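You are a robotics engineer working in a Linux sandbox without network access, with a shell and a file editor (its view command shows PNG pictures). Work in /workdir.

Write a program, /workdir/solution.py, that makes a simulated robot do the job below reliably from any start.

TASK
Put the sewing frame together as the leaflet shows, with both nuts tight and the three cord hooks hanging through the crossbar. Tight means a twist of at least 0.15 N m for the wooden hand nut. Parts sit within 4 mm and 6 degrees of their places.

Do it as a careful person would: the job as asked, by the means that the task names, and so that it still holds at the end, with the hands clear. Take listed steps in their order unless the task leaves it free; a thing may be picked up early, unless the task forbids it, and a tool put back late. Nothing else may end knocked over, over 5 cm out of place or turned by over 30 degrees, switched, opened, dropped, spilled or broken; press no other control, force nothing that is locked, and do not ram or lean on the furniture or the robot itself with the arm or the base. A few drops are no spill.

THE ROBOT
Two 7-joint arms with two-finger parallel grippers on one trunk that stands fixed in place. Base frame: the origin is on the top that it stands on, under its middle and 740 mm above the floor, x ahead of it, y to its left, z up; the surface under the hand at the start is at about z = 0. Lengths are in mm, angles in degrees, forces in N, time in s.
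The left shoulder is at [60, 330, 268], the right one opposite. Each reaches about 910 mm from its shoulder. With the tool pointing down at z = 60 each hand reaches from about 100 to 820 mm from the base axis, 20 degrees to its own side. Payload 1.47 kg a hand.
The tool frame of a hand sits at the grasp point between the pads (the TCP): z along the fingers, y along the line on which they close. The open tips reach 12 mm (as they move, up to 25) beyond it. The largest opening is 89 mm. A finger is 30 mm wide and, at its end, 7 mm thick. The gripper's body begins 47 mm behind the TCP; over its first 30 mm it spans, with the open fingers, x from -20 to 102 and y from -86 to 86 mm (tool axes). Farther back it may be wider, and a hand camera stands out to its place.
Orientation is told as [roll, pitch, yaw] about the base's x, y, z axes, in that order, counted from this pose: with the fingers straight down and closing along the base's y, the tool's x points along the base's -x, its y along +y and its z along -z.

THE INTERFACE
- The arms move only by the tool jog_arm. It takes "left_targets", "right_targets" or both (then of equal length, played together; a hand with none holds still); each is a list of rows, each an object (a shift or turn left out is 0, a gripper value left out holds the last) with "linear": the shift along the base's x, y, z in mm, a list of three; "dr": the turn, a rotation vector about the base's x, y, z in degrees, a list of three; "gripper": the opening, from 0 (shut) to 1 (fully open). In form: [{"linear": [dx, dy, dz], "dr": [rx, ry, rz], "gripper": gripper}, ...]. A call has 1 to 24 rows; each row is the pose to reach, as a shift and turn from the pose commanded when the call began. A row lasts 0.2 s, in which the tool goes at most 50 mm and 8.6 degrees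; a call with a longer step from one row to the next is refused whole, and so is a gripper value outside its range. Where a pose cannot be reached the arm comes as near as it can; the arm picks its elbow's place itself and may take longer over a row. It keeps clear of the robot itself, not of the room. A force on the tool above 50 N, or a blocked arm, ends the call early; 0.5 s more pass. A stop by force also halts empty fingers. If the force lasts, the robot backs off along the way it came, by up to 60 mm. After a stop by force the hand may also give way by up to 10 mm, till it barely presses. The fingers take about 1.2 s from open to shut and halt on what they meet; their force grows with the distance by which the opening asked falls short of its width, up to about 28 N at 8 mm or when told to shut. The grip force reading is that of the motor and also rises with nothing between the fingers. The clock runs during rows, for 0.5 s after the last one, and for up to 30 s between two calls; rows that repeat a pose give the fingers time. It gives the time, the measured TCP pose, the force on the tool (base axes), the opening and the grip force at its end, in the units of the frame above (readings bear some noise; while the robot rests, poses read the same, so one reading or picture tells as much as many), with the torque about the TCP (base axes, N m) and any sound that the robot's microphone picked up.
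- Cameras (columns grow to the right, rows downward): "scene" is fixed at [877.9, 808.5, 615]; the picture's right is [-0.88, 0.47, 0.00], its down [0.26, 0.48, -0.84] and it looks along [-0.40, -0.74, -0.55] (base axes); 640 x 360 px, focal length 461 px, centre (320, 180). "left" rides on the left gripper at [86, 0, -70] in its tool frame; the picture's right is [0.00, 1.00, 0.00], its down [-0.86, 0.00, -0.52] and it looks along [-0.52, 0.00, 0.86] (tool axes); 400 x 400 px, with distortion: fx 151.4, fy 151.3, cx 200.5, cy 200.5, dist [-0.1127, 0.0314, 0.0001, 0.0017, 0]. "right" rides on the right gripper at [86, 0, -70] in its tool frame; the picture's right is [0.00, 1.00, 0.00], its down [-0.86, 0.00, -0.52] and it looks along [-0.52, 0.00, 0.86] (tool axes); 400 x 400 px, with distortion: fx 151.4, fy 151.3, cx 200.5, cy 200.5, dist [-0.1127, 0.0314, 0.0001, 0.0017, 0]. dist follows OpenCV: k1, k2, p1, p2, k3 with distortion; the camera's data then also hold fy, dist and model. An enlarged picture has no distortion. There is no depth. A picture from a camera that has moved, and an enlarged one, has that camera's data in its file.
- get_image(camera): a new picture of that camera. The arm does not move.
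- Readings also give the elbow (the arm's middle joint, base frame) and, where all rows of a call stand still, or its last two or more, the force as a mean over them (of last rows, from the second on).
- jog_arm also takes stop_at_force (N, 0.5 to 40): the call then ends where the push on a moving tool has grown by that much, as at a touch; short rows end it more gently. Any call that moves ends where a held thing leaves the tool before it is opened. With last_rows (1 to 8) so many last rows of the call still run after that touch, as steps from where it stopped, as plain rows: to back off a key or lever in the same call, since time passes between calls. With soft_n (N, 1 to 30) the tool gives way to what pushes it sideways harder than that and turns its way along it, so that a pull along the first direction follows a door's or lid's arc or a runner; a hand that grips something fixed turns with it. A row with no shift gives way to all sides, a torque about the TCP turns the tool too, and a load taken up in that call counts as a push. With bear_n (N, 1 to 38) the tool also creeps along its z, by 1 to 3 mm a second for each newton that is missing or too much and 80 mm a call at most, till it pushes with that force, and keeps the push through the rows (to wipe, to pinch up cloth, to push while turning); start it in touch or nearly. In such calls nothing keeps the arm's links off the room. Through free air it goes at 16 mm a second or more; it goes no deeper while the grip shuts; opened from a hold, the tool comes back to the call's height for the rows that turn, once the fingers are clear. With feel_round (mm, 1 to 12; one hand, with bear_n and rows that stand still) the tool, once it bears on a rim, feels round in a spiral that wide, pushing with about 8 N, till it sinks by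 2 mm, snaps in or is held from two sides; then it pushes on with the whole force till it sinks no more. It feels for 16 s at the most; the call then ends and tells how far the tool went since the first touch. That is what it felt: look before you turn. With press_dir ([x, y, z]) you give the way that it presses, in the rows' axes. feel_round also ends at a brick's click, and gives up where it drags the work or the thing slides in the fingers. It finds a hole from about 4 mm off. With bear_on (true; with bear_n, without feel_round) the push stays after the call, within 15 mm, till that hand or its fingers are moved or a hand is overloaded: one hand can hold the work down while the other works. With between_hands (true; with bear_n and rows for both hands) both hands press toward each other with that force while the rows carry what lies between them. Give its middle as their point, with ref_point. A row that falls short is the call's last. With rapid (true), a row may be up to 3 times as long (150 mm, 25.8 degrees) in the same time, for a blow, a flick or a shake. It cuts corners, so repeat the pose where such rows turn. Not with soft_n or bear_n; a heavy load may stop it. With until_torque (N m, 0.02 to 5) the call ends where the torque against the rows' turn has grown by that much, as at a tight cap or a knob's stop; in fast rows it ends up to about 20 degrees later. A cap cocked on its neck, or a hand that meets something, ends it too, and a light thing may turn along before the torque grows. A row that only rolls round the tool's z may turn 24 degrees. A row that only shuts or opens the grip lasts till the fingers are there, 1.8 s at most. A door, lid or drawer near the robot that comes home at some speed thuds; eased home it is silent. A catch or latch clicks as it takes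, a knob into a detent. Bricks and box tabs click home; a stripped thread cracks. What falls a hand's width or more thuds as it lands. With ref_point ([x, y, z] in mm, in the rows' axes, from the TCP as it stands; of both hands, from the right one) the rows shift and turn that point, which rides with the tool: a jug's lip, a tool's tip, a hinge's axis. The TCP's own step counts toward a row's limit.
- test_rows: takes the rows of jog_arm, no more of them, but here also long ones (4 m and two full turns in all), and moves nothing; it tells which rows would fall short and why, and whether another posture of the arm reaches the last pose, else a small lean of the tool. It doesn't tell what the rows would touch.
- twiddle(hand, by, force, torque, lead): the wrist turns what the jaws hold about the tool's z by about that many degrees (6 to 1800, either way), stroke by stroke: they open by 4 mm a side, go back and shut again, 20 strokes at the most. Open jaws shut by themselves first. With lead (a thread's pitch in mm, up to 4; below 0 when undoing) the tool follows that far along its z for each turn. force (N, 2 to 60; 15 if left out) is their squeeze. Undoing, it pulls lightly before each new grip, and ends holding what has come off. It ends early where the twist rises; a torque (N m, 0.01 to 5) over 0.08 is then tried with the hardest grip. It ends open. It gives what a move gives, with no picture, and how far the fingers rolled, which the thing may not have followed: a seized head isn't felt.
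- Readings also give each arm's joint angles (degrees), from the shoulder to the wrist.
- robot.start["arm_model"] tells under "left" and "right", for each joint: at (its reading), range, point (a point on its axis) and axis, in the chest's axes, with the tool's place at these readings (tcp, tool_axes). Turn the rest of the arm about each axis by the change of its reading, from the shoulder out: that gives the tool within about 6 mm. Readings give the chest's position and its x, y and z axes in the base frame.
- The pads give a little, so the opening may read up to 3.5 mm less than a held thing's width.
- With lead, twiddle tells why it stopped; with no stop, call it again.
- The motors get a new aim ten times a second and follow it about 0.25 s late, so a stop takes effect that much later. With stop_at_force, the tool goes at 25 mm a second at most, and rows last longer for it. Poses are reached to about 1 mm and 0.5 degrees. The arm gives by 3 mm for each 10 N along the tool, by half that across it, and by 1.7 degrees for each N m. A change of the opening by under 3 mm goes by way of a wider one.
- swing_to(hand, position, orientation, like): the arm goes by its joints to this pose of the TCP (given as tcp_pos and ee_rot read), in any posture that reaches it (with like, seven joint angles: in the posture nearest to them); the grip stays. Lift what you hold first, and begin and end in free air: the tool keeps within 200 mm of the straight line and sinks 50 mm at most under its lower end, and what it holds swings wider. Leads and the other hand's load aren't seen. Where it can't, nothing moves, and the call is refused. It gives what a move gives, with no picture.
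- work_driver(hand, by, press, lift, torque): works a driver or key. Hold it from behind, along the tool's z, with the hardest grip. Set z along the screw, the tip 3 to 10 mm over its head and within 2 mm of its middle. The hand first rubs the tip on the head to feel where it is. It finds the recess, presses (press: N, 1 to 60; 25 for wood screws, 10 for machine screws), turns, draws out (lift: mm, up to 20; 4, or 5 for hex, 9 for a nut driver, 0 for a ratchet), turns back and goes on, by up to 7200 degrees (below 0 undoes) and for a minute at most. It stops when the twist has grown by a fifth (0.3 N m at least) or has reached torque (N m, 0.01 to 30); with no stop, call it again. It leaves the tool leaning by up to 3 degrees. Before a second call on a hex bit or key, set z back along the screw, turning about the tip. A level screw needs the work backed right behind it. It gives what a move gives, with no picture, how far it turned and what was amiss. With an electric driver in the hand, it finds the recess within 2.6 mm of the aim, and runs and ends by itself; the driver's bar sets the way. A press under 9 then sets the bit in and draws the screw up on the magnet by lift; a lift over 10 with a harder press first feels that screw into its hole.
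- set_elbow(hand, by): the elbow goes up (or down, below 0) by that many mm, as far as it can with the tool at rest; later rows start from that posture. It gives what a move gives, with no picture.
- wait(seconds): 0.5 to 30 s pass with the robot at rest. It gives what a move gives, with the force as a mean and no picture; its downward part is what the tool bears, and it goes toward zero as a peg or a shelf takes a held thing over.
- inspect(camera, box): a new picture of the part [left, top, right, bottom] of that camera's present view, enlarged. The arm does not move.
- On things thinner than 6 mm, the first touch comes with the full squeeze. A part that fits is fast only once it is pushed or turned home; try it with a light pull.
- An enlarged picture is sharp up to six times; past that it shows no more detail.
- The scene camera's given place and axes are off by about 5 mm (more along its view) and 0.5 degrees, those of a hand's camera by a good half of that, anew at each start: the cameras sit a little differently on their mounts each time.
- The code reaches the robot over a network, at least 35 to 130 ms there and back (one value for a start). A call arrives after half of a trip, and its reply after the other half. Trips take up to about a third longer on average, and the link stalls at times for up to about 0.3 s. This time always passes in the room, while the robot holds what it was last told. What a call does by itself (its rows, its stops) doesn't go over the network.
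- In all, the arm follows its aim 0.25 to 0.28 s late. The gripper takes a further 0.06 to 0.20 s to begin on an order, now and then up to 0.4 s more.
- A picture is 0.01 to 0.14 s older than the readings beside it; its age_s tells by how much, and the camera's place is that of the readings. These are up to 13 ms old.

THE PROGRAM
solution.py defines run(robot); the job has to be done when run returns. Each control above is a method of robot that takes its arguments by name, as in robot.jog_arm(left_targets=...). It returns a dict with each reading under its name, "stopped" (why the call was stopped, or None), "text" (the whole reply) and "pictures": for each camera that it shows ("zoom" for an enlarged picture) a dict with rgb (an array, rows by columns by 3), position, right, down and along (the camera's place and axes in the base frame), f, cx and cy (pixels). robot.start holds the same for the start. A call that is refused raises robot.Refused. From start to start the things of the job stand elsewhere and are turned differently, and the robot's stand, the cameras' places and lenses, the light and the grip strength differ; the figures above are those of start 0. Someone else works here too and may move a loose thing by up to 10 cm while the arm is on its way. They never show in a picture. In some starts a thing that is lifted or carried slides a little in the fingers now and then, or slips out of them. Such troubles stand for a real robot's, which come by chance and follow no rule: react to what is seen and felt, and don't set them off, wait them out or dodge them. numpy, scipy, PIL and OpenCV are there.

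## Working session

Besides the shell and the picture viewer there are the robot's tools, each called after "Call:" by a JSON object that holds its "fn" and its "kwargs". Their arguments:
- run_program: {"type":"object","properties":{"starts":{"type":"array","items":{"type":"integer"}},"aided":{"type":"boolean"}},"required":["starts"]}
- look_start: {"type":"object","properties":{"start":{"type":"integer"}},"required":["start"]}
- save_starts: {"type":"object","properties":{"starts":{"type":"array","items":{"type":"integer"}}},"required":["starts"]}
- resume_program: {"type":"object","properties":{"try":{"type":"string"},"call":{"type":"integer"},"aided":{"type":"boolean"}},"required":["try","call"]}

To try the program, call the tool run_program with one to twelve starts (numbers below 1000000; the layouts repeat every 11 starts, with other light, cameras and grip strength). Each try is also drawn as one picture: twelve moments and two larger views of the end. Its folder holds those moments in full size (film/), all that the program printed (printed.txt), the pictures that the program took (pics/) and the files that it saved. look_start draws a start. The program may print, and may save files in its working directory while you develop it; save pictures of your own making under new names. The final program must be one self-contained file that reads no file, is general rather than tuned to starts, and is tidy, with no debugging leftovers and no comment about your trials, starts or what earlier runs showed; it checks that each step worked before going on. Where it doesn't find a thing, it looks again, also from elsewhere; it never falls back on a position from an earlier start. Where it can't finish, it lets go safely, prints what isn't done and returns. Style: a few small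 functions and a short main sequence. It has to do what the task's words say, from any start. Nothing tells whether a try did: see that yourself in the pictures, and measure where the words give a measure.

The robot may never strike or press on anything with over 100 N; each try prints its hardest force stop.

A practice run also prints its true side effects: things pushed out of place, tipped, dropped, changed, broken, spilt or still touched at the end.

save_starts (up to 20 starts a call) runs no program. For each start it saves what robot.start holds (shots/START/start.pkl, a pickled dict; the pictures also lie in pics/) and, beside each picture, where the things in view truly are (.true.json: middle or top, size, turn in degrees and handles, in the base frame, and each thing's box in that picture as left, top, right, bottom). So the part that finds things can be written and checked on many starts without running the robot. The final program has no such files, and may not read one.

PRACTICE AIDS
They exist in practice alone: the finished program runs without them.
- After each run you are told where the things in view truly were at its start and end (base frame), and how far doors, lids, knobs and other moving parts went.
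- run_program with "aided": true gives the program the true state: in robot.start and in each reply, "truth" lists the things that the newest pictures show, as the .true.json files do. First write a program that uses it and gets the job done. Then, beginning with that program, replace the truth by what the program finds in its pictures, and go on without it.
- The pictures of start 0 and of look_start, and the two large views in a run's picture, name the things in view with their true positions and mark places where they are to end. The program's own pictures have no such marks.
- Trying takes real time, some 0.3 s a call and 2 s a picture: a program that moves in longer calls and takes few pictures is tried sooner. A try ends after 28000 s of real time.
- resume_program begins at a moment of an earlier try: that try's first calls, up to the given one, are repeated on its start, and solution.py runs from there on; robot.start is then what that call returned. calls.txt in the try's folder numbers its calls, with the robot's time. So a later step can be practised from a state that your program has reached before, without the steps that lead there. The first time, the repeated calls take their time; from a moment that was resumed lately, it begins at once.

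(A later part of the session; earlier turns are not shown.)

```bash
cd /workdir/dev && cat p2_hand.py p8_n.py p9_log.py
```

```text
# ---------------------------------------------------------------- the hands

FULL_OPENING, TIP = 89.0, 25.0      # the fingertips reach up to TIP beyond the tool's origin
WRIST = 247.0                       # from the tool's origin back to the wrist
ARM_SPAN = 640.0                    # from the shoulder to the wrist, with the elbow a little bent
NEAREST = 280.0                     # a fallen part is not picked up nearer to the trunk than this


class Trouble(Exception):
    """A step went wrong; it may be tried again."""


class Hand:
    """One arm with its camera. Its pose is taken from the camera's, which reads more truly."""

    def __init__(self, robot, side):
        self.robot, self.side, self.sign = robot, side, 1 if side == "left" else -1
        self.reply, self.mount, self.bias = robot.start, np.zeros(6), np.zeros(6)
        self.optics = robot.start["pictures"][side]
        self.carriers = [inv(self.reading()) @ camera_pose(self.optics)]
        self.aim = self.reading()
        self.part = self.grasp = None       # what it holds, and that part's pose in the tool's frame
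        self.hold_width = 0.0

    def __getitem__(self, name):
        return self.reply[f"{self.side}_{name}"]

    def call(self, control, **arguments):
        try:
            self.reply = getattr(self.robot, control)(**arguments)
        except self.robot.Refused as refusal:
            raise Trouble(f"the robot refused: {refusal}") from refusal
        return self.reply["stopped"]

    def reading(self):
        return tool_pose(self["tcp_pos"], *self["ee_rot"][::-1])

    def pose(self):
        return nudged(self.reading(), self.bias)

    def yaw(self):
        """The hand's yaw, counted on from 180 the way its wrist has turned."""
        joints = self["joint angles"]
        rough = 180 + self.sign * (joints[6] - joints[0] - joints[2])
        return rough + wrapped(yaw_of(self.pose()) - rough)

    def carrier(self):
        """The camera's told pose in the tool's frame."""
        return nudged(self.carriers[0], np.mean([step_to(self.carriers[0], c) for c in self.carriers], axis=0))

    def solids(self):
        """Boxes that stand for the fingers, their links and the gripper's body."""
        half = self["width"] / 2
        boxes = [box((30, 14, 50)) + (0, s * (half + 7), -25) for s in (-1, 1)]
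        boxes += [box((40, 41, 35)) + (0, s * (half + 24.5), -47) for s in (-1, 1)]
        return [(self.pose(), corners) for corners in [*boxes, box((70, 130, 250)) - UP * 304]]

    def look(self, points, margin=10.0):
        """An enlarged picture of these points and a margin round them."""
        wide = View(self.optics, self.mount)
        wide.told = self.pose() @ self.carrier()
        uv, size = wide.project(np.array(points)), len(wide.rgb)
        half = np.ptp(uv, axis=0).max() / 2 + margin * wide.scale(np.mean(points, axis=0))
        half = np.clip(half, 0.06 * size, size / 2)
        middle = np.clip((uv.min(axis=0) + uv.max(axis=0)) / 2, half, size - half)
        frame = [int(v) for v in (*(middle - half), *(middle + half))]
        view = View(self.robot.inspect(camera=self.side, box=frame)["pictures"]["zoom"], self.mount)
        self.bias = step_to(self.reading(), view.told @ inv(self.carrier()))
        view.solids = self.solids()
        return view

    def reach(self, xyz):
        """How far the wrist is from the shoulder with the fingers pointing down at xyz."""
        return np.hypot(np.hypot(xyz[0] - 60, xyz[1] - 330 * self.sign) - 76, xyz[2] + WRIST - 268)

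    def overreach(self, T):
        """How much too far from the shoulder the wrist is with the hand at pose T."""
        return max(self.reach(T[:3, 3] - WRIST * (T[:3, 2] + UP)) - ARM_SPAN + 10, 0)

    def slanted(self, xyz, yaw):
        """A pose with the fingers pointing half down and half toward the other hand."""
        return pose(xyz, roll=-45 * self.sign) @ tool_pose((0, 0, 0), yaw)

    def swing(self, xyz):
        """Go by the joints to the elbow-up posture, camera on the far side, shoulder turned from the leaflet."""
        bearing = np.degrees(np.arctan2(330 - xyz[1] * self.sign, xyz[0] - 60))
        self.call("swing_to", hand=self.side, position=[float(v) for v in xyz], orientation=[0, 0, 180],
                  like=[bearing + 30, -25, -25, 120, -10, 85, bearing])
        self.aim = self.pose()

    def follow(self, poses, pace=30.0, **options):
        """Move through poses at so many mm a row; tells why it stopped early, if it did."""
        rows, last = [], self.aim
        for T in poses:
            step = step_to(last, T)
            spins = norm(step[:5]) + norm(T[:2, 2]) < 1e-6 and not self.part
            count = int(max(norm(step[:3]) / pace, norm(step[3:]) / (21 if spins else 7.5))) + 1
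            rows += [nudged(last, step * (i + 1) / count) for i in range(count)]
            last = T
        rows.append(last)
        for first in range(0, len(rows), 24):
            steps = [step_to(self.aim, T).round(3) for T in rows[first:first + 24]]
            targets = [{"linear": s[:3].tolist(), "dr": s[3:].tolist()} for s in steps]
            stopped = self.call("jog_arm", **{f"{self.side}_targets": targets}, **options)
            if stopped:
                way, gone = unit(steps[-1][:3]), step_to(self.aim, self.pose())
                self.aim = pose(way * (way @ gone[:3])) @ self.aim if "stop_at_force" in options else self.pose()
                return stopped
            self.aim = rows[first:first + 24][-1]
        return None

    def go(self, *poses, **options):
        """Move through free air."""
        stopped = self.follow(poses, **options)
        self.check_hold()
        off = step_to(self.aim, self.pose())
        if stopped or norm(off[:3]) > 8:
            self.aim = self.pose()
            raise Trouble(f"the {self.side} hand did not get there: {stopped}")
        self.aim = nudged(self.aim, off * [0.3, 0.3, 0.3, 0, 0, 0])

    def shift(self, by, **options):
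        self.go(pose(by) @ self.aim, **options)

    def rise(self, height):
        """Go straight up to this height from wherever the hand has stopped."""
        for _ in range(3):
            self.aim = self.pose()
            if not self.follow([raised(self.aim, max(height - self.aim[2, 3], 0))]):
                break
        self.aim = self.pose()

    def press(self, by, force, pace=2.0):
        """Move gently until the push has grown by `force`; tells whether it met something."""
        stopped = self.follow([pose(by) @ self.aim], pace, stop_at_force=force)
        self.check_hold()
        return stopped is not None

    def steer(self, point, goal, within):
        """Bring a point of the tool's frame over a goal as closely as the arm's small steps allow."""
        for gain in (1.0, 0.7, 0.6, 0.6, 0.6):
            miss = goal - placed(self.pose(), point)
            if norm(miss[:2]) < within and abs(miss[2]) < 1.5:
                return
            self.follow([pose(gain * miss) @ self.aim])
            self.check_hold()

    def set_fingers(self, opening):
        self.call("jog_arm", **{f"{self.side}_targets": [{"gripper": min(opening / FULL_OPENING, 1.0)}]})

    def check_hold(self):
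        if self.part and self["width"] < max(self.hold_width - 4, self.hold_width / 2):
            part, self.part = self.part, None
            part.pose, part.lost = self.pose() @ self.grasp, True
            self.set_fingers(50)
            raise Trouble(f"the {part.kind.name} slipped out of the fingers")

    def let_go(self):
        self.part = None
        self.set_fingers(self["width"] + 16)

    def outline(self, opening=None):
        """Points on the hand, up to the wrist, and on what it holds, in the tool's frame."""
        half = (self["width"] if opening is None else opening) / 2
        points = [(x, s * y, z) for s in (-1, 1) for xs, y, z in
                  [((-15, 0, 15), half, TIP), ((-15, 0, 15), half + 9, TIP), ((-15, 15), half + 18, 5),
                   ((-18, 18), half + 42, -22), ((-35, 0, 35), 20, -47), ((-35, 0, 35), 50, -47),
                   ((55, 80, 102), 20, -50), ((-45, -60), 18, -75), ((-60,), 18, -120), ((0,), 60, -150)] for x in xs]
        points += [(*point, -170) for point in polygon(45, 12)]
        if self.part:
            points += list(placed(self.grasp, self.part.filling()))
        return np.array(points, float)

_steps = leaflet_steps
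def leaflet_steps(): return [p for p in _steps() if p.kind not in (HOOK, STRIP)]
_co_ = carry_out
def carry_out(bench, place):
    if place.kind is COLLAR and place.y > 0: _DROPS[:] = [['collar', 0, 'carry']]
    if place.kind is NUT: _DROPS[:] = [['hand nut', int(_S['rng'].choice([1, 2, 2])), 'carry']]
    _S['pins'] = 0
    return _co_(bench, place)
def _count(b, h, p, g):
    _S['pins'] = _S.get('pins', 0) + 1
    if _S['pins'] > 6: raise Trouble('nowhere (lab cap)')
_wrap(Bench, 'pin_down', None, _count)
def _cap(*a):
    if _S.get('pins', 0) > 6: raise Trouble('lab cap')
_wrap(Bench, 'search', None, _cap)


# ======== development logging
import pickle, traceback, time as _time
_L = dict(views=[], fits=[], calls=[], notes=[])
_S = dict(t=0.0, n=0)
np.set_printoptions(precision=1, suppress=True, linewidth=220)
_out = open("trace.txt", "w")
def _p(*a):
    print(f"{_S['t']:6.1f} c{_S['n']} v{len(_L['views'])}", *a, file=_out, flush=True)
def _d(T):
    e = Rotation.from_matrix(T[:3, :3]).as_euler("xyz", degrees=True)
    return f"{T[:3, 3]} rpy{e}"
_DROPS = []
def _inject(robot, name, k):
    """_DROPS: [kind name, rows to go while held, (mode)]"""
    hand = _S['bench'].active if 'bench' in _S else None
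    if not (name == 'jog_arm' and hand and hand.part and _DROPS and hand.part.kind.name == _DROPS[0][0] and not hand.part.kind.stands and hand.pose()[2, 2] < -.99): return None
    key = hand.side + '_targets'; rows = [dict(r) for r in k.get(key, [])]
    if not rows or 'linear' not in rows[0]: return None
    mode = _DROPS[0][2]
    if mode == 'carry':
        far = [i for i, r in enumerate(rows) if norm(r.get('linear', [0, 0])[:2]) > 10]
        if 'stop_at_force' in k or not far or norm(rows[-1]['linear'][:2]) < 50: return None
        if _DROPS[0][1] > 0: _DROPS[0][1] -= 1; return None
        at = int(_S['rng'].integers(max(far[0] - 1, 0), len(rows) - 1))
    else:
        if mode == 'insert' and not _S.get('inserting'): return None
        at = _DROPS[0][1]; _DROPS[0][1] -= len(rows)
        if at >= len(rows): return None
    _DROPS.pop(0); opening = (hand['width'] + 12) / 89
    if 'stop_at_force' in k: robot.jog_arm(**{key: [{'gripper': opening}]})
    else:
        for r in rows[at:]: r['gripper'] = opening
        robot.jog_arm(**{key: rows[:at + 3]})
    r = robot.jog_arm(**{key: [{'gripper': 0.0}]}); r['stopped'] = 'INJECTED: left the tool'
    return r
class _Robot:
    def __init__(s, r): s._r = r; s.start = r.start; s.Refused = r.Refused
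    def __getattr__(s, name):
        def f(**k):
            try: r = _inject(s._r, name, k) or getattr(s._r, name)(**k)
            except Exception as e:
                _p("REFUSED", name, str(e)[:300]); raise
            _S['n'] += 1; _S['t'] = r.get('time', _S['t']); _S['truth'] = _S['ltruth'] = r.get('truth')
            if name not in ('inspect', 'get_image', 'test_rows'):
                h = k.get('hand') or ('left' if 'left_targets' in k else 'right')
                _L['calls'].append((name, k, {a: b for a, b in r.items() if a != 'pictures'}))
                extra = {a: b for a, b in r.items() if not a.startswith(('left', 'right', 'chest', 'stopped in')) and a not in ('text', 'time', 'pictures', 'stopped', 'truth', 'stops so far')}
                if r.get('stopped') or 'bear_n' in k or set(extra) - {'fingers rolled', 'strokes'} or name not in ('jog_arm', 'swing_to', 'twiddle'):
                    _p('   .', name[:3], h[0], [b for a, b in k.items() if 'targets' not in a and a not in ('hand', 'like', 'orientation')], r[h + '_tcp_pos'], 'F', r[h + '_contact_force'], *(('T', r[h + '_torque'], 'w', r[h + '_width']) if name != 'jog_arm' else ()), '' if 'as much as was asked' in str(r.get('stopped')) else str(r.get('stopped'))[:200], extra or '')
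            return r
        return f
def _wrap(owner, name, after=None, before=None):
    get = (lambda: globals()[name]) if owner is None else (lambda: getattr(owner, name))
    f = get()
    def g(*a, **k):
        if before: before(*a, **k)
        r = f(*a, **k)
        if after: after(r, *a, **k)
        return r
    if owner is None: globals()[name] = g
    else: setattr(owner, name, g)
def _view(v, hand, *a, **k):
    _L['views'].append(dict(meta={a: b for a, b in v.picture.items() if a != 'rgb'}, jpg=cv2.imencode('.jpg', v.picture['rgb'][..., ::-1], [1, 97])[1], tool=v.told @ inv(hand.carrier()), truth=_S.get('truth'),
        held=(hand.part.kind.name, hand.grasp.copy()) if hand.part else None, side=hand.side, mount=v.mount.copy(), t=_S['t'], solids=v.solids))
_wrap(Hand, 'look', _view)
_wrap(Bench, '__init__', None, lambda b, r: _S.update(bench=b))
def _solids(v, *a): _L['views'][-1].update(solids=v.solids, own=v.own)
_wrap(Bench, 'look', _solids)
def _mark(*a, **k): _S['v0'] = len(_L['views'])
def _fit(tag, kind, T):
    _L['fits'].append((tag, kind, T.copy(), list(range(_S['v0'], len(_L['views'])))))
def _key(k): return f'L{LYING.index(k)}' if k.stands else k.name
def _truth(part, T):
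    if part.kind.stands: return _truth(Part(part.kind.stands, T), T @ part.kind.frame)
    c = placed(T, UP * part.kind.size[2] / 2)
    t = [x for x in _S.get('truth') or [] if x['name'].endswith(part.kind.name)]
    if not t: return ''
    t = min(t, key=lambda x: norm(np.array(x['centre']) - c))
    return f"TRUE-est {np.array(t['centre']) - c} yaw {t['yaw'] - 90} tilt {t.get('tilt')}"
def _sight(r, b, hand, part, within, *a):
    _p('sight' if r else 'MISS', hand.side[0], part.kind.name, within, part.pose[:3, 3], round(yaw_of(part.pose), 1)); _fit('sight' if r else 'MISS', _key(part.kind), part.pose)
_wrap(Bench, 'sight', _sight, _mark)
_wrap(Bench, 'calibrate', lambda r, b, h: _p('mount', h.side, h.mount.round(2).tolist(), _d(b.bed.pose)))
def _fh(r, views, kind, *a): _S['score'] = match(views, np.vstack([kind.edges, *kind.hidden]), [r], 0.4)[0]
_wrap(None, 'fit_held', _fh)
def _mg(r, b, h, *a, **k):
    d = step_to(_S['g0'], h.grasp)
    _p('grasp', h.part.kind.name, round(_S['score'], 2), 'moved', d, 'w', h['width'], 'yaw', round(yaw_of(h.part.pose), 1), _truth(h.part, h.part.pose)); _fit('grasp', h.part.kind.name, h.part.pose)
_wrap(None, 'measure_grasp', _mg, lambda b, h, *a, **k: (_mark(), _S.update(g0=h.grasp.copy())))
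_wrap(None, 'feel_slide', lambda r, b, h, *a: _p('FELT' if abs(h.grasp[2, 3] - _S['g0'][2, 3]) > 0 else 'felt', round(h.grasp[2, 3] - _S['g0'][2, 3], 1)), lambda b, h, *a: _S.update(g0=h.grasp.copy()))
_wrap(None, 'sink', lambda r, h, g, *a: _p('lowered', r, round(height_over(h, g), 1), (h.pose() @ h.grasp)[:2, 3] - g[:2, 3], 'from', _S['from']), lambda h, g, *a: _S.update({'from': (h.pose() @ h.grasp)[:2, 3] - g[:2, 3]}))
_wrap(None, 'post_tip', lambda r, b, h, y: (_p('tip', y, 'lean', r - placed(b.bed.pose, (ROW_X, y, POST_TOP))), _fit('tip', 'tip', pose(r - UP * POST_LENGTH))), _mark)
def _seen(r, b, h, pl):
    T = pl.seat if r is None else r
    _p('seat', pl.kind.name, None if r is None else round(r[2, 3] - pl.seat[2, 3], 1), step_to(pl.seat, T), _truth(pl.part, T)); _fit('seat', pl.kind.name, T)
_wrap(None, 'seen_at', _seen, _mark)
_wrap(None, 'assemble', None, lambda b, p: _p('====', p.kind.name, p.y))
_wrap(Bench, 'search', None, lambda b, h, p: _p('SEARCH', p.kind.name, _d(p.pose)))
_wrap(Bench, 'pin_down', lambda r, b, h, p, g: (_p('PIN', r, p.kind.name, 'L' * bool(g.kind.stands), _d(g.pose), '->', *(('L' * bool(p.kind.stands), _d(p.pose), _truth(p, p.pose)) if r else ())), _fit('pin', _key(p.kind if r else g.kind), p.pose if r else g.pose)), _mark)
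def _co(r, h, p, T, w):
    if p.kind.stands or not r: _p('CLOSE', r, h.side, p.kind.name, 'w', h['width'], 'F', h['contact_force'], step_to(T, h.pose()))
def _co0(h, p, T, w):
    o = _S['bench'].other(h)
    if o.part is p:
        _S['truth'] = _S.get('ltruth'); G = o.pose() @ o.grasp
        F = min([G @ pose(yaw=k) @ p.kind.frame for k in range(0, 360, p.kind.period)], key=lambda F: norm(step_to(F, p.pose)))
        _p('MEET', o.side, round(yaw_of(o.pose())), 'refined by', step_to(F, p.pose), _truth(Part(p.kind.stands, p.pose), p.pose)); _S['v0'] = len(_L['views']) - 2; _fit('meet', p.kind.name, p.pose)
_wrap(None, 'close_on', _co, _co0)
_wrap(None, 'insert', None, lambda *a: _S.update(inserting=True))
_wrap(None, 'measure_place', None, lambda *a: _S.update(inserting=False))
_wrap(None, 'fetch', None, lambda *a: _S.update(inserting=False))
_wrap(None, 'make_grippable', None, lambda b, h, p: _p('DRAG', p.kind.name, 'L' * bool(p.kind.stands), _d(p.pose)))
_wrap(None, 'put_back', None, lambda b, h: _p('PUTBACK'))
_wrap(Trouble, '__init__', None, lambda s, *a: _p('TROUBLE', *a))
_run = run
def run(robot):
    t0 = _time.process_time(); _S['rng'] = np.random.default_rng(int(sum(p['rgb'].sum() for p in robot.start.get('pictures', {}).values())))
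    try: _run(_Robot(robot))
    except Exception: _p(traceback.format_exc()); print(traceback.format_exc()[-100:])
    _p('end cpu', _time.process_time() - t0); print('end', _S['t'])
    pickle.dump(_L, open('log.pkl', 'wb'))
```

```bash
cd /workdir/dev && sed -n 1,260p p1_vision.py
```

```text
"""Assemble the sewing frame in the leaflet's order, guided by the hand cameras and by touch.

Lengths are in mm and angles in degrees. A pose is a 4 x 4 matrix. A part's own frame has its
origin in the middle of its underside, z up and y along its length.
"""
from contextlib import suppress
from dataclasses import dataclass, field
from itertools import product

import cv2
import numpy as np
from numpy.linalg import inv, norm
from scipy import ndimage, optimize
from scipy.spatial.transform import Rotation

UP = np.array([0.0, 0.0, 1.0])


# ---------------------------------------------------------------- poses

def pose(xyz=(0, 0, 0), yaw=0.0, pitch=0.0, roll=0.0):
    T = np.eye(4)
    T[:3, :3] = Rotation.from_euler("xyz", [roll, pitch, yaw], degrees=True).as_matrix()
    T[:3, 3] = xyz
    return T


def tool_pose(xyz, yaw, pitch=0.0, roll=0.0):
    """A hand's pose from its readings; the fingers point down when pitch and roll are 0."""
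    return pose(xyz, yaw, pitch, roll) @ np.diag([-1.0, 1.0, -1.0, 1.0])


def nudged(T, step):
    """T shifted by step[:3] and turned about its origin by step[3:], both in the outer axes."""
    out = T.copy()
    out[:3, :3] = Rotation.from_rotvec(step[3:], degrees=True).as_matrix() @ T[:3, :3]
    out[:3, 3] += step[:3]
    return out


def step_to(A, B):
    """The step that nudges pose A onto pose B."""
    turn = Rotation.from_matrix(B[:3, :3] @ A[:3, :3].T).as_rotvec(degrees=True)
    return np.r_[B[:3, 3] - A[:3, 3], turn]


def raised(T, height):
    return pose(UP * height) @ T


def placed(T, points):
    return np.asarray(points, float) @ T[:3, :3].T + T[:3, 3]


def yaw_of(T):
    return np.degrees(np.arctan2(-T[0, 1], T[1, 1]))


def wrapped(angle, period=360.0):
    return (angle + period / 2) % period - period / 2


def unit(v):
    return v / np.maximum(norm(v, axis=-1, keepdims=True), 1e-9)


# ---------------------------------------------------------------- edge models of the parts
# A model has one row for each sample of an edge: point, tangent, the normals of the two faces
# that meet there, and a flag for smooth surfaces, which show an edge only as an outline.

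def edge(a, b, face, other, smooth=0, gap=3.0):
    a, b = np.array(a, float), np.array(b, float)
    count = max(1, round(norm(b - a) / gap))
    share = (np.arange(count) + 0.5) / count
    rest = np.r_[unit(b - a), face, other, smooth]
    return np.c_[a + np.outer(share, b - a), np.tile(rest, (count, 1))]


def rectangle(dx, dy, x=0.0, y=0.0):
    return np.array([(1, 1), (-1, 1), (-1, -1), (1, -1)]) * [dx / 2, dy / 2] + [x, y]


def polygon(radius, sides, y=0.0):
    angle = np.arange(sides) * 2 * np.pi / sides
    return radius * np.c_[np.cos(angle), np.sin(angle)] + [0, y]


def circle(radius, y=0.0):
    sides = int(16 + 2 * radius)
    return polygon(radius / np.cos(np.pi / sides), sides, y)


def rim(corners, z, face=UP, gap=3.0):
    """A level outline, between a level face and the walls round it."""
    return np.vstack([edge([*a, z], [*b, z], face, unit(np.r_[b[1] - a[1], a[0] - b[0], 0]), gap=gap)
                      for a, b in zip(corners, np.roll(corners, -1, axis=0))])


def slab(width, length, z, face=UP):
    """The outline of a long block, with its short ends sampled closely."""
    a, b, c, d = np.c_[rectangle(width, length), np.full(4, z)]
    return np.vstack([edge(p, q, face, unit(np.cross(q - p, UP)), gap=norm(q - p) / count)
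                      for p, q, count in [(a, b, 10), (b, c, 30), (c, d, 10), (d, a, 30)]])


def hole(corners, z, gap=2.0):
    rows = rim(corners, z, gap=gap)
    rows[:, 9:12] = UP
    return rows


def ridges(corners, low, high):
    """The upright edges of a prism."""
    walls = rim(corners, 0, gap=np.inf)[:, 9:12]
    return np.vstack([edge([*c, low], [*c, high], walls[i - 1], walls[i]) for i, c in enumerate(corners)])


def flanks(corners, height):
    """The lower and upright edges of a prism."""
    return [rim(corners, 0, -UP, gap=5), ridges(corners, 0, height)]


def tube(a, b, radius, gap=3.0, flare=0.0):
    """A round rod whose axis is square to x, and whose radius grows by `flare` from a to b."""
    side = np.cross(unit(np.subtract(b, a, dtype=float)), [1, 0, 0])
    ring = [c * np.array([1, 0, 0]) + s * side for c, s in polygon(1, 72)]
    return np.vstack([edge(a + radius * ring[i - 1], b + (radius + flare) * ring[i - 1], ring[i - 2] + ring[i - 1],
                           ring[i - 1] + ring[i], 1, gap) for i in range(len(ring))])


def turned(*profile):
    """A piece turned on the lathe, from its heights and radii."""
    walls = [tube(UP * z, UP * top, r, 2.5, end - r) for (z, r), (top, end) in zip(profile, profile[1:])]
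    (foot, lower), (head, upper) = profile[0], profile[-1]
    return np.vstack([*walls, rim(circle(lower), foot, -UP), rim(circle(upper), head)])


def carried(T, rows):
    """A model moved to pose T."""
    return np.c_[placed(T, rows[:, :3]), (rows[:, 3:12].reshape(-1, 3) @ T[:3, :3].T).reshape(-1, 9), rows[:, 12]]


def box(size):
    return np.array(list(product((-0.5, 0.5), (-0.5, 0.5), (0, 1)))) * size


# Colours, as ranges of hue (degrees) and of chroma.
WOOD, BROWN, RED = ((24, 58), (15, 255)), ((5, 62), (8, 110)), ((-10, 23), (25, 255))
BLACK, BRASS = ((-180, 80), (0, 48)), ((34, 66), (25, 255))


@dataclass(eq=False)
class Kind:
    name: str
    size: tuple             # the box round it
    rest: float             # height of its underside where it is laid out
    period: float           # turn after which it looks the same from above, 0 if round
    top: np.ndarray         # level edges that are seen from above
    tint: tuple             # its colour ...
    probes: list            # ... at these points
    sides: list = field(default_factory=list)       # further edges
    hidden: list = field(default_factory=list)      # edges that show once it is out of its holder
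    details: list = field(default_factory=list)     # groups of points that deserve a close look
    least: float = 0.5      # the lowest score in a search that is worth a closer fit ...
    sure: float = 0.45      # ... and the lowest score of that fit that counts as a find
    solid: list = None      # boxes inside it, which hide what lies behind
    holds: "Kind" = None    # what stands or hangs in it ...
    holes: tuple = ()       # ... at these places along its length
    stands: "Kind" = None   # for a part on its side: its kind when it stands ...
    frame: np.ndarray = None    # ... and the pose of that kind's frame in its own

    def __post_init__(self):
        self.solid = self.solid or [box(np.subtract(self.size, 3)) + 1.5 * UP]
        for y in self.holes:
            self.top = np.vstack([self.top, carried(pose((0, y, self.holds.rest - self.rest)), self.holds.top)])
        self.edges = np.vstack([self.top, *self.sides])


BOARD_TOP, BED_TOP = 12.0, 36.0
ROW_X, POST_Y = 35.0, 112.0     # the bed's row of holes
REST_X, REST_Y = 90.0, 82.0     # the crossbar's rests, from the board's middle
SLOT_Y = 50.0                   # the crossbar's outer slots
GROOVE_DEPTH, TENON, SHOULDER, POST_LENGTH, PITCH = 9.0, 28.0, 163.5, 210.0, 1.75
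COLLAR_HEIGHT, BAR_HEIGHT, NUT_HEIGHT, HOOK_DROP, HOOK_LENGTH = 11.0, 14.0, 16.0, 49.0, 61.0
HEXAGON = polygon(33.9 / np.sqrt(3), 6)
TENON_CORNERS = np.array([placed(pose(yaw=turn), (8, y, 0))[:2] for turn in range(0, 360, 90) for y in (-6.8, 6.8)])
HOOK_WIRE = np.array([(0, y, z) for y, z in [(0, 49), (0, 18), (4.6, 13.4), (6.5, 8.6), (4.6, 3.8), (0, 1.8),
                                             (-4.6, 3.8), (-6.5, 8.6)]])
POST_TIP = np.vstack([rim(circle(3.5), POST_LENGTH, gap=1.5), tube((0, 0, 190), (0, 0, 204), 5.7, 1.5)])

BED = Kind("frame bed", (130, 274, BED_TOP), BOARD_TOP, 360,
           np.vstack([rim(rectangle(130, 274), BED_TOP, gap=6),
                      hole(rectangle(12.9, 159.2, ROW_X), BED_TOP, gap=5),
                      *[hole(rectangle(16.4, 16.4, ROW_X, y), BED_TOP) for y in (-POST_Y, POST_Y)]]),
           WOOD, [(x, y, BED_TOP) for x in (-55, -15, 55) for y in (-80, 0, 80)],
           [rim(rectangle(130, 274), 0, -UP, gap=12)], least=0.25, sure=0.33)
STRIP = Kind("fence strip", (12, 158, 22), BOARD_TOP, 180, slab(11.7, 157.4, 22),
             BROWN, [(0, y, 22) for y in (-70, -35, 0, 35, 70)],
             [slab(11.7, 157.4, 0, -UP), ridges(rectangle(11.7, 157.4), 0, 22)])
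POST = Kind("upright", (28, 28, POST_LENGTH), 16.0, 0,
            np.vstack([rim(circle(3.5), POST_LENGTH), rim(circle(12), SHOULDER), rim(circle(14), TENON + 6)]),
            WOOD, [(0, 0, z) for z in (50, 80, 110, 140, 170, 200)],
            [tube((0, 0, 45), (0, 0, 145), 9.5, 5), tube((0, 0, 168), (0, 0, 203), 5.7),
             rim(circle(14), TENON, -UP), rim(circle(12), SHOULDER - 4, -UP), rim(circle(6), POST_LENGTH - 6)],
            hidden=[rim(TENON_CORNERS, 1.1, -UP, gap=0.8), ridges(TENON_CORNERS, 2, 14)],
            details=[box((28, 28, 35)), box((24, 24, 20)) + UP * 155], least=0.25,
            solid=[box((13.4, 13.4, 130)) + UP * 33, box((19.5, 19.5, 4)) + UP * TENON])
COLLAR = Kind("collar", (36, 36, COLLAR_HEIGHT), BOARD_TOP, 0,
              np.vstack([rim(circle(18), COLLAR_HEIGHT), hole(circle(6.5), COLLAR_HEIGHT)]),
              BLACK, [(*p, COLLAR_HEIGHT) for p in polygon(12, 6)], [rim(circle(18), 0, -UP)], least=0.4,
              solid=[box((25, 25, 9)) + UP])
BAR = Kind("crossbar", (26, 262, BAR_HEIGHT), 20.0, 180,
           np.vstack([rim(rectangle(26, 262), BAR_HEIGHT, gap=5),
                      *[hole(circle(6.65, y), BAR_HEIGHT) for y in (-POST_Y, POST_Y)],
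                      *[hole(rectangle(6.6, 22.4, 0, y), BAR_HEIGHT, 2.5) for y in (-SLOT_Y, 0, SLOT_Y)]]),
           WOOD, [(0, y, BAR_HEIGHT) for y in (-125, -80, -25, 25, 80, 125)],
           flanks(rectangle(26, 262), BAR_HEIGHT), least=0.35, sure=0.36)
NUT = Kind("hand nut", (39, 34, NUT_HEIGHT), BOARD_TOP, 60,
           np.vstack([rim(HEXAGON, NUT_HEIGHT, gap=2.5), hole(circle(6.3), NUT_HEIGHT)]),
           RED, [(*p, NUT_HEIGHT) for p in polygon(12, 6)],
           flanks(HEXAGON, NUT_HEIGHT), least=0.35, solid=[box((24, 24, 14)) + UP])
HOOK = Kind("cord hook", (20, 20, HOOK_LENGTH), 27.0, 0, rim(circle(9.8), HOOK_LENGTH),
            BRASS, [(*p, HOOK_LENGTH) for p in polygon(6, 6)],
            [rim(circle(9.8), HOOK_DROP, -UP), tube((0, 0, HOOK_DROP), (0, 0, HOOK_LENGTH), 10, 2)],
            hidden=[tube(a, b, 1.8, 1.5) for a, b in zip(HOOK_WIRE, HOOK_WIRE[1:])], least=0.4,
            solid=[box((13, 13, 10)) + UP * 50])
RACK = Kind("hook rack", (30, 150, 64), BOARD_TOP, 180, slab(30, 150, 64),
            BROWN, [(0, y, 64) for y in (-68, -22, 22, 68)], least=0.35, holds=HOOK, holes=(-45, 0, 45))
STAND = Kind("stand", (44, 140, 32), BOARD_TOP, 180, slab(44, 140, 32),
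             BROWN, [(x, y, 32) for x in (-15, 15) for y in (-62, 0, 62)], least=0.25, holds=POST, holes=(-40, 40))
REST = Kind("rest under the crossbar", (40, 10, 8), BOARD_TOP, 180, slab(40, 10, 8), None, [])
BOARD = Kind("work board", (300, 670, BOARD_TOP), 0.0, 180, slab(300, 670, BOARD_TOP), None, [])


def laid(kind, size, period, frame, edges, rest=BOARD_TOP):
    """A kind of part as it lies after a fall."""
    edges = carried(frame, np.vstack(edges))
    one, two = edges[:, 8] > 0.01, edges[:, 11] > 0.01
    top = edges[np.where(edges[:, 12] > 0, one != two, one | two) & (abs(edges[:, 5]) < 0.6)]
    top[:, 2] = np.round(top[:, 2] / 12) * 12
    side = Kind(kind.name, size, rest, period, top, kind.tint, placed(frame, kind.probes) * (0.5, 0.9, 1),
                least=0.25, sure=0.36, stands=kind, frame=frame)
    side.edges = edges
    return side


LYING_STRIP = laid(STRIP, (22, 158, 12), 180, pose((-11, 0, 5.9), pitch=90), [STRIP.edges])
LYING_BAR = laid(BAR, (14, 262, 26), 180, pose((-7, 0, 13), pitch=90), [BAR.edges], BAR.rest)
LYING_POST = laid(POST, (28, POST_LENGTH, 26), 360, pose((0, -105, 14), roll=-90.5),
                  [turned((0, 9), (TENON, 9)), turned((SHOULDER, 5.7), (204, 5.7), (POST_LENGTH, 3.5)),
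                   turned((TENON, 14), (34, 14), (41, 9.5), (151, 9.5), (158, 12), (SHOULDER, 12))])
LYING_HOOKS = [laid(HOOK, (20, HOOK_LENGTH, 22), 360, pose((0, -30, 2), roll=-81) @ pose(yaw=turn),
                    [HOOK.edges, *HOOK.hidden]) for turn in (90, -90)]
UPENDED_HOOK = laid(HOOK, HOOK.size, 0, pose(UP * HOOK_LENGTH, roll=180), [HOOK.edges, HOOK.hidden[0]])
ON_EDGE = [laid(kind, (x, z, y), 180, pose((0, z / 2, y / 2), roll=90), [kind.edges])
           for kind in (NUT, COLLAR) for x, y, z in [kind.size]]
ON_END = [UPENDED_HOOK, *ON_EDGE]
LYING = [LYING_STRIP, LYING_POST, *LYING_HOOKS, LYING_BAR, *ON_END]
```

```bash
cd /workdir/dev && sed -n 260,500p p1_vision.py; cat t52.py | head -60; nproc
```

```text
# ---------------------------------------------------------------- seeing

class View:
    """A picture. `mount` is the camera's error: a step in its own axes."""

    def __init__(self, picture, mount):
        self.picture, self.mount, self.told = picture, mount, camera_pose(picture)
        self.rgb = picture["rgb"].astype(np.float32)
        self.solids = []    # poses and boxes of what is in the way
        self.own = []       # boxes inside the part that is looked at
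        self.blots = np.zeros(self.rgb.shape[:2], np.uint8)

    def camera(self):
        return self.told @ nudged(np.eye(4), self.mount)

    def project(self, points):
        p, local = self.picture, placed(inv(self.camera()), points)
        xy = local[..., :2] / np.maximum(local[..., 2:], 1.0)
        return lens(p, xy) - 0.5

    def scale(self, point):
        """Pixels for each mm at this point."""
        return self.picture["f"] / max(placed(inv(self.camera()), point)[2], 20.0)

    def shows(self, points, solids=()):
        """Which points lie in the picture with nothing known in front of them."""
        uv, eye = self.project(points), self.camera()[:3, 3]
        inside = np.all((uv > 3) & (uv < np.array(self.rgb.shape[1::-1]) - 4), axis=-1)
        inside[inside] = self.blots[tuple(uv[inside].round().astype(int).T[::-1])] == 0
        for T, corners in [*self.solids, *solids]:
            start = placed(inv(T), eye)
            ray = placed(inv(T), np.asarray(points)[inside]) - start + 1e-6
            a, b = (corners[0] - start) / ray, (corners[-1] - start) / ray
            enter, leave = np.minimum(a, b).max(axis=-1), np.maximum(a, b).min(axis=-1)
            inside[inside] = ~((enter < leave) & (enter < 1) & (leave > 0))
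        return inside

    def visible(self, edges, T):
        """The rows of a model that can be seen with the part at pose T."""
        ray = placed(inv(T), self.camera()[:3, 3]) - edges[:, :3]
        one, two = (ray * edges[:, 6:9]).sum(axis=1) > 0, (ray * edges[:, 9:12]).sum(axis=1) > 0
        edges = edges[np.where(edges[:, 12] > 0, one != two, one | two)]
        return edges[self.shows(placed(T, edges[:, :3]), [(T, corners) for corners in self.own])]

    def blot(self, edges, T):
        """Leave the edges of a known part out of account."""
        rows = carried(T, self.visible(edges, T))
        ends = np.stack([self.project(rows[:, :3] + reach * rows[:, 3:6]) for reach in (-3, 3)], axis=1)
        cv2.polylines(self.blots, ends.round().astype(np.int32), False, 1, int(3 * self.scale(T[:3, 3])) + 2)

    def sample(self, uv, image=None):
        """Values of the picture, or of a map of it, at these pixels."""
        image = self.rgb if image is None else image
        flat = uv.reshape(-1, 2).astype(np.float32)
        grid = np.pad(flat, ((0, -len(flat) % 512 or 512), (0, 0))).reshape(-1, 512, 2)
        values = cv2.remap(image, grid, None, cv2.INTER_LINEAR, borderMode=cv2.BORDER_REPLICATE)
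        return values.reshape(-1, image.shape[2])[:len(flat)].reshape(*uv.shape[:-1], -1)


def camera_pose(picture):
    T = pose(picture["position"])
    T[:3, :3] = Rotation.from_matrix(np.c_[picture["right"], picture["down"], picture["along"]]).as_matrix()
    return T


def lens(picture, xy):
    """Pixels for directions x / z, y / z in a camera's axes."""
    if picture.get("dist") is not None:
        k1, k2, p1, p2, k3 = picture["dist"]
        x, y = xy[..., :1], xy[..., 1:]
        r2 = x * x + y * y
        skew = np.concatenate([2 * p1 * x * y + p2 * (r2 + 2 * x * x), p1 * (r2 + 2 * y * y) + 2 * p2 * x * y], -1)
        xy = xy * (1 + r2 * (k1 + r2 * (k2 + r2 * k3))) + skew
    return xy * picture["f"] + [picture["cx"], picture["cy"]]


def edge_field(rgb, blur):
    """Each pixel's edge direction as a doubled angle, of length near 1 on any clear edge."""
    image = cv2.GaussianBlur(np.log(rgb + 15), (0, 0), blur)
    gx, gy = [cv2.Sobel(image, cv2.CV_32F, dx, 1 - dx) * (blur / 8) for dx in (1, 0)]
    xx, yy, xy = (gx * gx).sum(axis=2), (gy * gy).sum(axis=2), (gx * gy).sum(axis=2)
    return np.dstack([yy - xx, -2 * xy]) / (xx + yy + 0.05 ** 2)[..., None]


def doubled(direction):
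    x, y = np.moveaxis(unit(direction), -1, 0)
    return np.stack([x * x - y * y, 2 * x * y], axis=-1)


def trace(view, edges, T, reach):
    """Follow a model's visible edges in the picture, up to `reach` mm from where they are expected.

    Gives the model's points, the pixels found, the normals there and which points showed an edge.
    """
    edges = view.visible(edges, T)
    points = edges[:, :3]
    if not len(points):
        return points, np.zeros((0, 2)), np.zeros((0, 2)), np.zeros(0, bool)
    uv = view.project(placed(T, points))
    along = unit(view.project(placed(T, points + 0.1 * edges[:, 3:6])) - uv)
    across = along[:, ::-1] * [-1, 1]
    band = max(reach * view.scale(placed(T, points.mean(axis=0))), 1.5)
    offsets = np.arange(-band - 3, band + 3.01, 0.25)
    line = uv[:, None] + offsets[:, None] * across[:, None]
    profile = np.mean([view.sample(line + k * along[:, None]) for k in (-1.5, 0, 1.5)], axis=0)
    slope = norm(ndimage.gaussian_filter1d(profile, 3.5, axis=1, order=1), axis=2) * 4
    strength = slope / (2.0 + 0.015 * profile.mean(axis=2))
    peak = (slope == ndimage.maximum_filter1d(slope, 7, axis=1)) & (abs(offsets) <= band) & (strength > 0.8)
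    merit = peak * strength / (strength + 3) * np.exp(-(offsets / band) ** 2)
    return points, uv + offsets[merit.argmax(axis=1), None] * across, across, merit.max(axis=1) > 0


def misses(view, T, traced):
    points, found, across, seen = traced
    return ((view.project(placed(T, points[seen])) - found[seen]) * across[seen]).sum(axis=1)


def agreement(views, edges, T):
    """The share of a model's visible edges that the pictures bear out."""
    seen = np.concatenate([trace(view, edges, T, 0.4)[3] for view in views])
    return seen.sum() / max(len(seen), 15)


def refine(views, edges, T, spread, reaches=(2.5, 1.2, 0.6, 0.4), axes=np.eye(4)):
    """Fit a model's pose to the pictures; `spread` is how far each step in `axes` may plausibly go."""
    spread, start = np.array(spread, float), inv(axes) @ T
    free, step = spread > 0, np.zeros(6)

    def moved(values):
        step[free] = values
        return axes @ nudged(start, step)

    def errors(values):
        at = moved(values)
        return np.concatenate([misses(view, at, t) for view, t in zip(views, traces)] + [3 * values / spread[free]])

    for reach in reaches:
        traces = [trace(view, edges, T, reach) for view in views]
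        T = moved(optimize.least_squares(errors, step[free], loss="soft_l1", f_scale=0.5, max_nfev=12).x)
    return T


def match(views, edges, poses, blur):
    """How well a model's edges, blurred by so many mm, lie along the pictures' at each of some nearby poses."""
    poses, total, count = np.array(poses), np.zeros(len(poses)), 0
    middle = poses[len(poses) // 2]
    for view in views:
        rows = view.visible(edges, middle)
        if not len(rows):
            continue
        rows = rows[::len(rows) // 150 + 1]
        strokes = edge_field(view.rgb, max(1.0, blur * view.scale(placed(middle, rows[:, :3].mean(axis=0)))))
        uv, ahead = [view.project(np.einsum("nij,kj->nki", poses[:, :3, :3], p) + poses[:, None, :3, 3])
                     for p in (rows[:, :3], rows[:, :3] + 0.1 * rows[:, 3:6])]
        total += (view.sample(uv, strokes) * doubled(ahead - uv)).sum(axis=(1, 2))
        count += len(rows)
    return total / max(count, 15)


def best_of(views, edges, poses, blur=1.0):
    scores = match(views, edges, poses, blur)
    return poses[np.argmax(scores) if scores.any() else len(poses) // 2]


def settle(views, kind, T):
    """Fit a part that may be tilted or at another height, by drawing poses ever closer round the best ones."""
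    rng, middle, rolls = np.random.default_rng(0), pose(UP * kind.size[2] / 2), kind.period < 360
    ray = unit(placed(T, middle[:3, 3]) - views[0].camera()[:3, 3])

    def moved(step):
        return pose(ray * step[6]) @ T @ nudged(middle, step[:6]) @ inv(middle)

    mean, spread = np.zeros(7), np.diag(np.r_[1.5 + 0.04 * np.array(kind.size), 6, 6 * rolls, 6, 12] ** 2)
    for blur in np.geomspace(2.5, 0.6, 12):
        steps = rng.multivariate_normal(mean, spread, 200)
        best = steps[np.argsort(-match(views, kind.edges, [moved(step) for step in steps], blur))[:20]]
        mean, spread = best.mean(axis=0), 0.4 * spread + 0.6 * np.cov(best.T)
    return refine(views, kind.edges, moved(mean), (3, 3, 3, 2, 2 * rolls, 2), (1.2, 0.7, 0.4), T)


def has_tint(view, kind, T):
    points = placed(T, kind.probes)
    rgb = view.sample(view.project(points))[view.shows(points)]
    (low, high), (pale, vivid) = kind.tint
    chroma = np.ptp(rgb, axis=1)
    hue = np.degrees(np.arctan2(np.sqrt(3) * (rgb[:, 1] - rgb[:, 2]), rgb @ (2, -1, -1))) * (chroma > 7)
    return len(rgb) > 1 and np.mean((low <= hue) & (hue <= high) & (pale <= chroma) & (chroma <= vivid)) >= 0.5


def has_ends(views, kind, T):
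    """Whether the ends of a strip or bar show, since any long edge may pass for its sides."""
    ends = kind.edges[abs(kind.edges[:, 1]) > kind.size[1] / 2 - 1]
    return kind.period != 180 or match(views, ends, [T], 0.4)[0] > 0.35


def wire_turn(view, T):
    """How far a hook is turned against pose T: the turn at which its bent wire best covers what looks like brass."""
    middle, cell = view.project(placed(T, UP * 15)), view.scale(T[:3, 3]) / 8
    ticks = np.arange(-208, 208) * cell
    red, green, blue = np.moveaxis(view.sample(middle + np.dstack(np.meshgrid(ticks, ticks))), -1, 0)
    yellow = (np.minimum(red, green) - blue) / (red + 10)
    brass = np.clip(5 * (yellow - 0.76 * np.percentile(yellow, 96)), -1, 1)
    brass[ndimage.grey_opening(brass, (20, 72)) > 0] = 0        # the head tells nothing

    def cover(turn):
        wire = (view.project(placed(T @ pose(yaw=turn), HOOK_WIRE)) - middle) / cell + 136
        stamp = cv2.polylines(np.zeros((272, 272), np.float32), [(16 * wire).astype(np.int32)], False, 1, 30, shift=4)
        return cv2.matchTemplate(brass, stamp, cv2.TM_CCORR).max()
    return max(range(-120, 121, 2), key=cover)


def sweep(view, kind, z, centre, half, cell=1.5):
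    """Likely poses of a kind of part, standing level at height z within a square, the best first."""
    ticks = np.arange(-half, half + cell, cell)
    xs, ys = np.meshgrid(centre[0] + ticks, centre[1] + ticks)
    fields = {}
    for level in np.unique(kind.top[:, 2]):
        points = np.dstack([xs, ys, np.full_like(xs, z + level)])
        smooth = cv2.GaussianBlur(view.rgb, (0, 0), max(0.3, 0.4 * cell * view.scale([*centre[:2], z + level])))
        fields[level] = edge_field(view.sample(view.project(points), smooth), 0.9) * view.shows(points)[..., None]
    radius = int(norm(kind.top[:, :2], axis=1).max() / cell) + 2
    turns = np.arange(0, kind.period, 120 / radius) if kind.period else [0.0]
    best, best_turn = np.full(xs.shape, -1.0), np.zeros(xs.shape)
    for turn in turns:
        score = 0.0
        for level, strokes in fields.items():
            rows, spin = kind.top[kind.top[:, 2] == level], pose(yaw=turn)
            column, row = np.round(placed(spin, rows[:, :3])[:, :2] / cell + radius).astype(int).T
            stamp = np.zeros((2 * radius + 1, 2 * radius + 1, 2), np.float32)
            np.add.at(stamp, (row, column), doubled(placed(spin, rows[:, 3:6])[:, :2]) / len(kind.top))
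            for c in (0, 1):
                score = score + cv2.filter2D(strokes[..., c].copy(), -1, stamp[..., c].copy(),
                                             borderType=cv2.BORDER_CONSTANT)
        best_turn[score > best] = turn
        best = np.maximum(best, score)
    peaks = np.argwhere((best == ndimage.maximum_filter(best, 9)) & (best > 0.25))
    peaks = sorted(map(tuple, peaks), key=lambda at: -best[at])
    return [(best[at], pose([xs[at], ys[at], z], best_turn[at])) for at in peaks[:25]]
from t46 import *
def fix(b,y0): b.parts+=[Part(REST,pose((538,y0+y,12))) for y in (-82,82)]+[Part(BOARD,pose((448,y0,0)))]
def plan(b,part):
    part.strayed=True; hand=min(b.hands,key=lambda h:h.reach(part.pose[:3,3])); b.parts.append(part); t=time.time(); out=[]
    hand.set_fingers=lambda o:None; hand.rise=lambda h:None; hand.press=lambda *a:True
    hand.follow=lambda P,*a,**k:out.append('DRAG')
    b.travel=lambda h,T: out.append('>')
    try:
        for k in range(4):
            c=ranked_grips(b,hand,part)
            if c and part.kind not in ON_END: out.append(f'GRIP {G(part.pose@c[0][0])} w{c[0][1]} n{len(c)} lift{[round(b.lift_needed(hand,part.pose@c[0][0],m,c[0][1],part)) for m in (1,6,16)]}'); break
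            p0=part.pose; make_grippable(b,hand,part); d=(part.pose-p0)[:3,3]/.6; part.pose=pose(d-(0 if out[-1]=="DRAG" else 13)*unit(d))@p0; part.pose[2,3]=48 if b.bed.heights(part.pose[:3,3],0) else 12; part.lost=False; out.append(str(part.pose[:2,3].round()))
            if part.kind in ON_EDGE: part.kind=part.kind.stands
    except Trouble as e: out.append('NOROOM')
    b.parts.pop(); return ' '.join(out).replace('  ',' ')+f' {time.time()-t:.1f}s'
b=scene(127,3); fix(b,127)
for xy in [(482,47),(482,15),(503,103),(433,-30),(451,-47),(482,239),(442,206),(497,-16),(489,6)]: print('collar',xy,plan(b,Part(COLLAR,pose((*xy,12 if xy[0]>464 or xy[1]<-10 else 48)))))
b=scene(-73,7); fix(b,-73)
for k,x,y,z,yaw in [(NUT,439,89,12,8),(NUT,439,104,12,55),(NUT,505,29,12,14),(NUT,483,39,12,0),(NUT,483,-73,12,30),(NUT,491,-189,12,6),(NUT,400,-73,48,0),(NUT,405,39,48,20),(NUT,390,84,12,0),(NUT,396,196,12,50),(NUT,385,204,12,4),(NUT,433,-230,12,0),(NUT,375,291,0,4),(ON_EDGE[0],440,82,12,0),(ON_EDGE[0],490,-73,12,0),(ON_EDGE[0],520,100,12,80)]:
    print('nut',bool(k.stands),(x,y,z,yaw),plan(b,Part(k,pose((x,y,z),yaw))))
2
```

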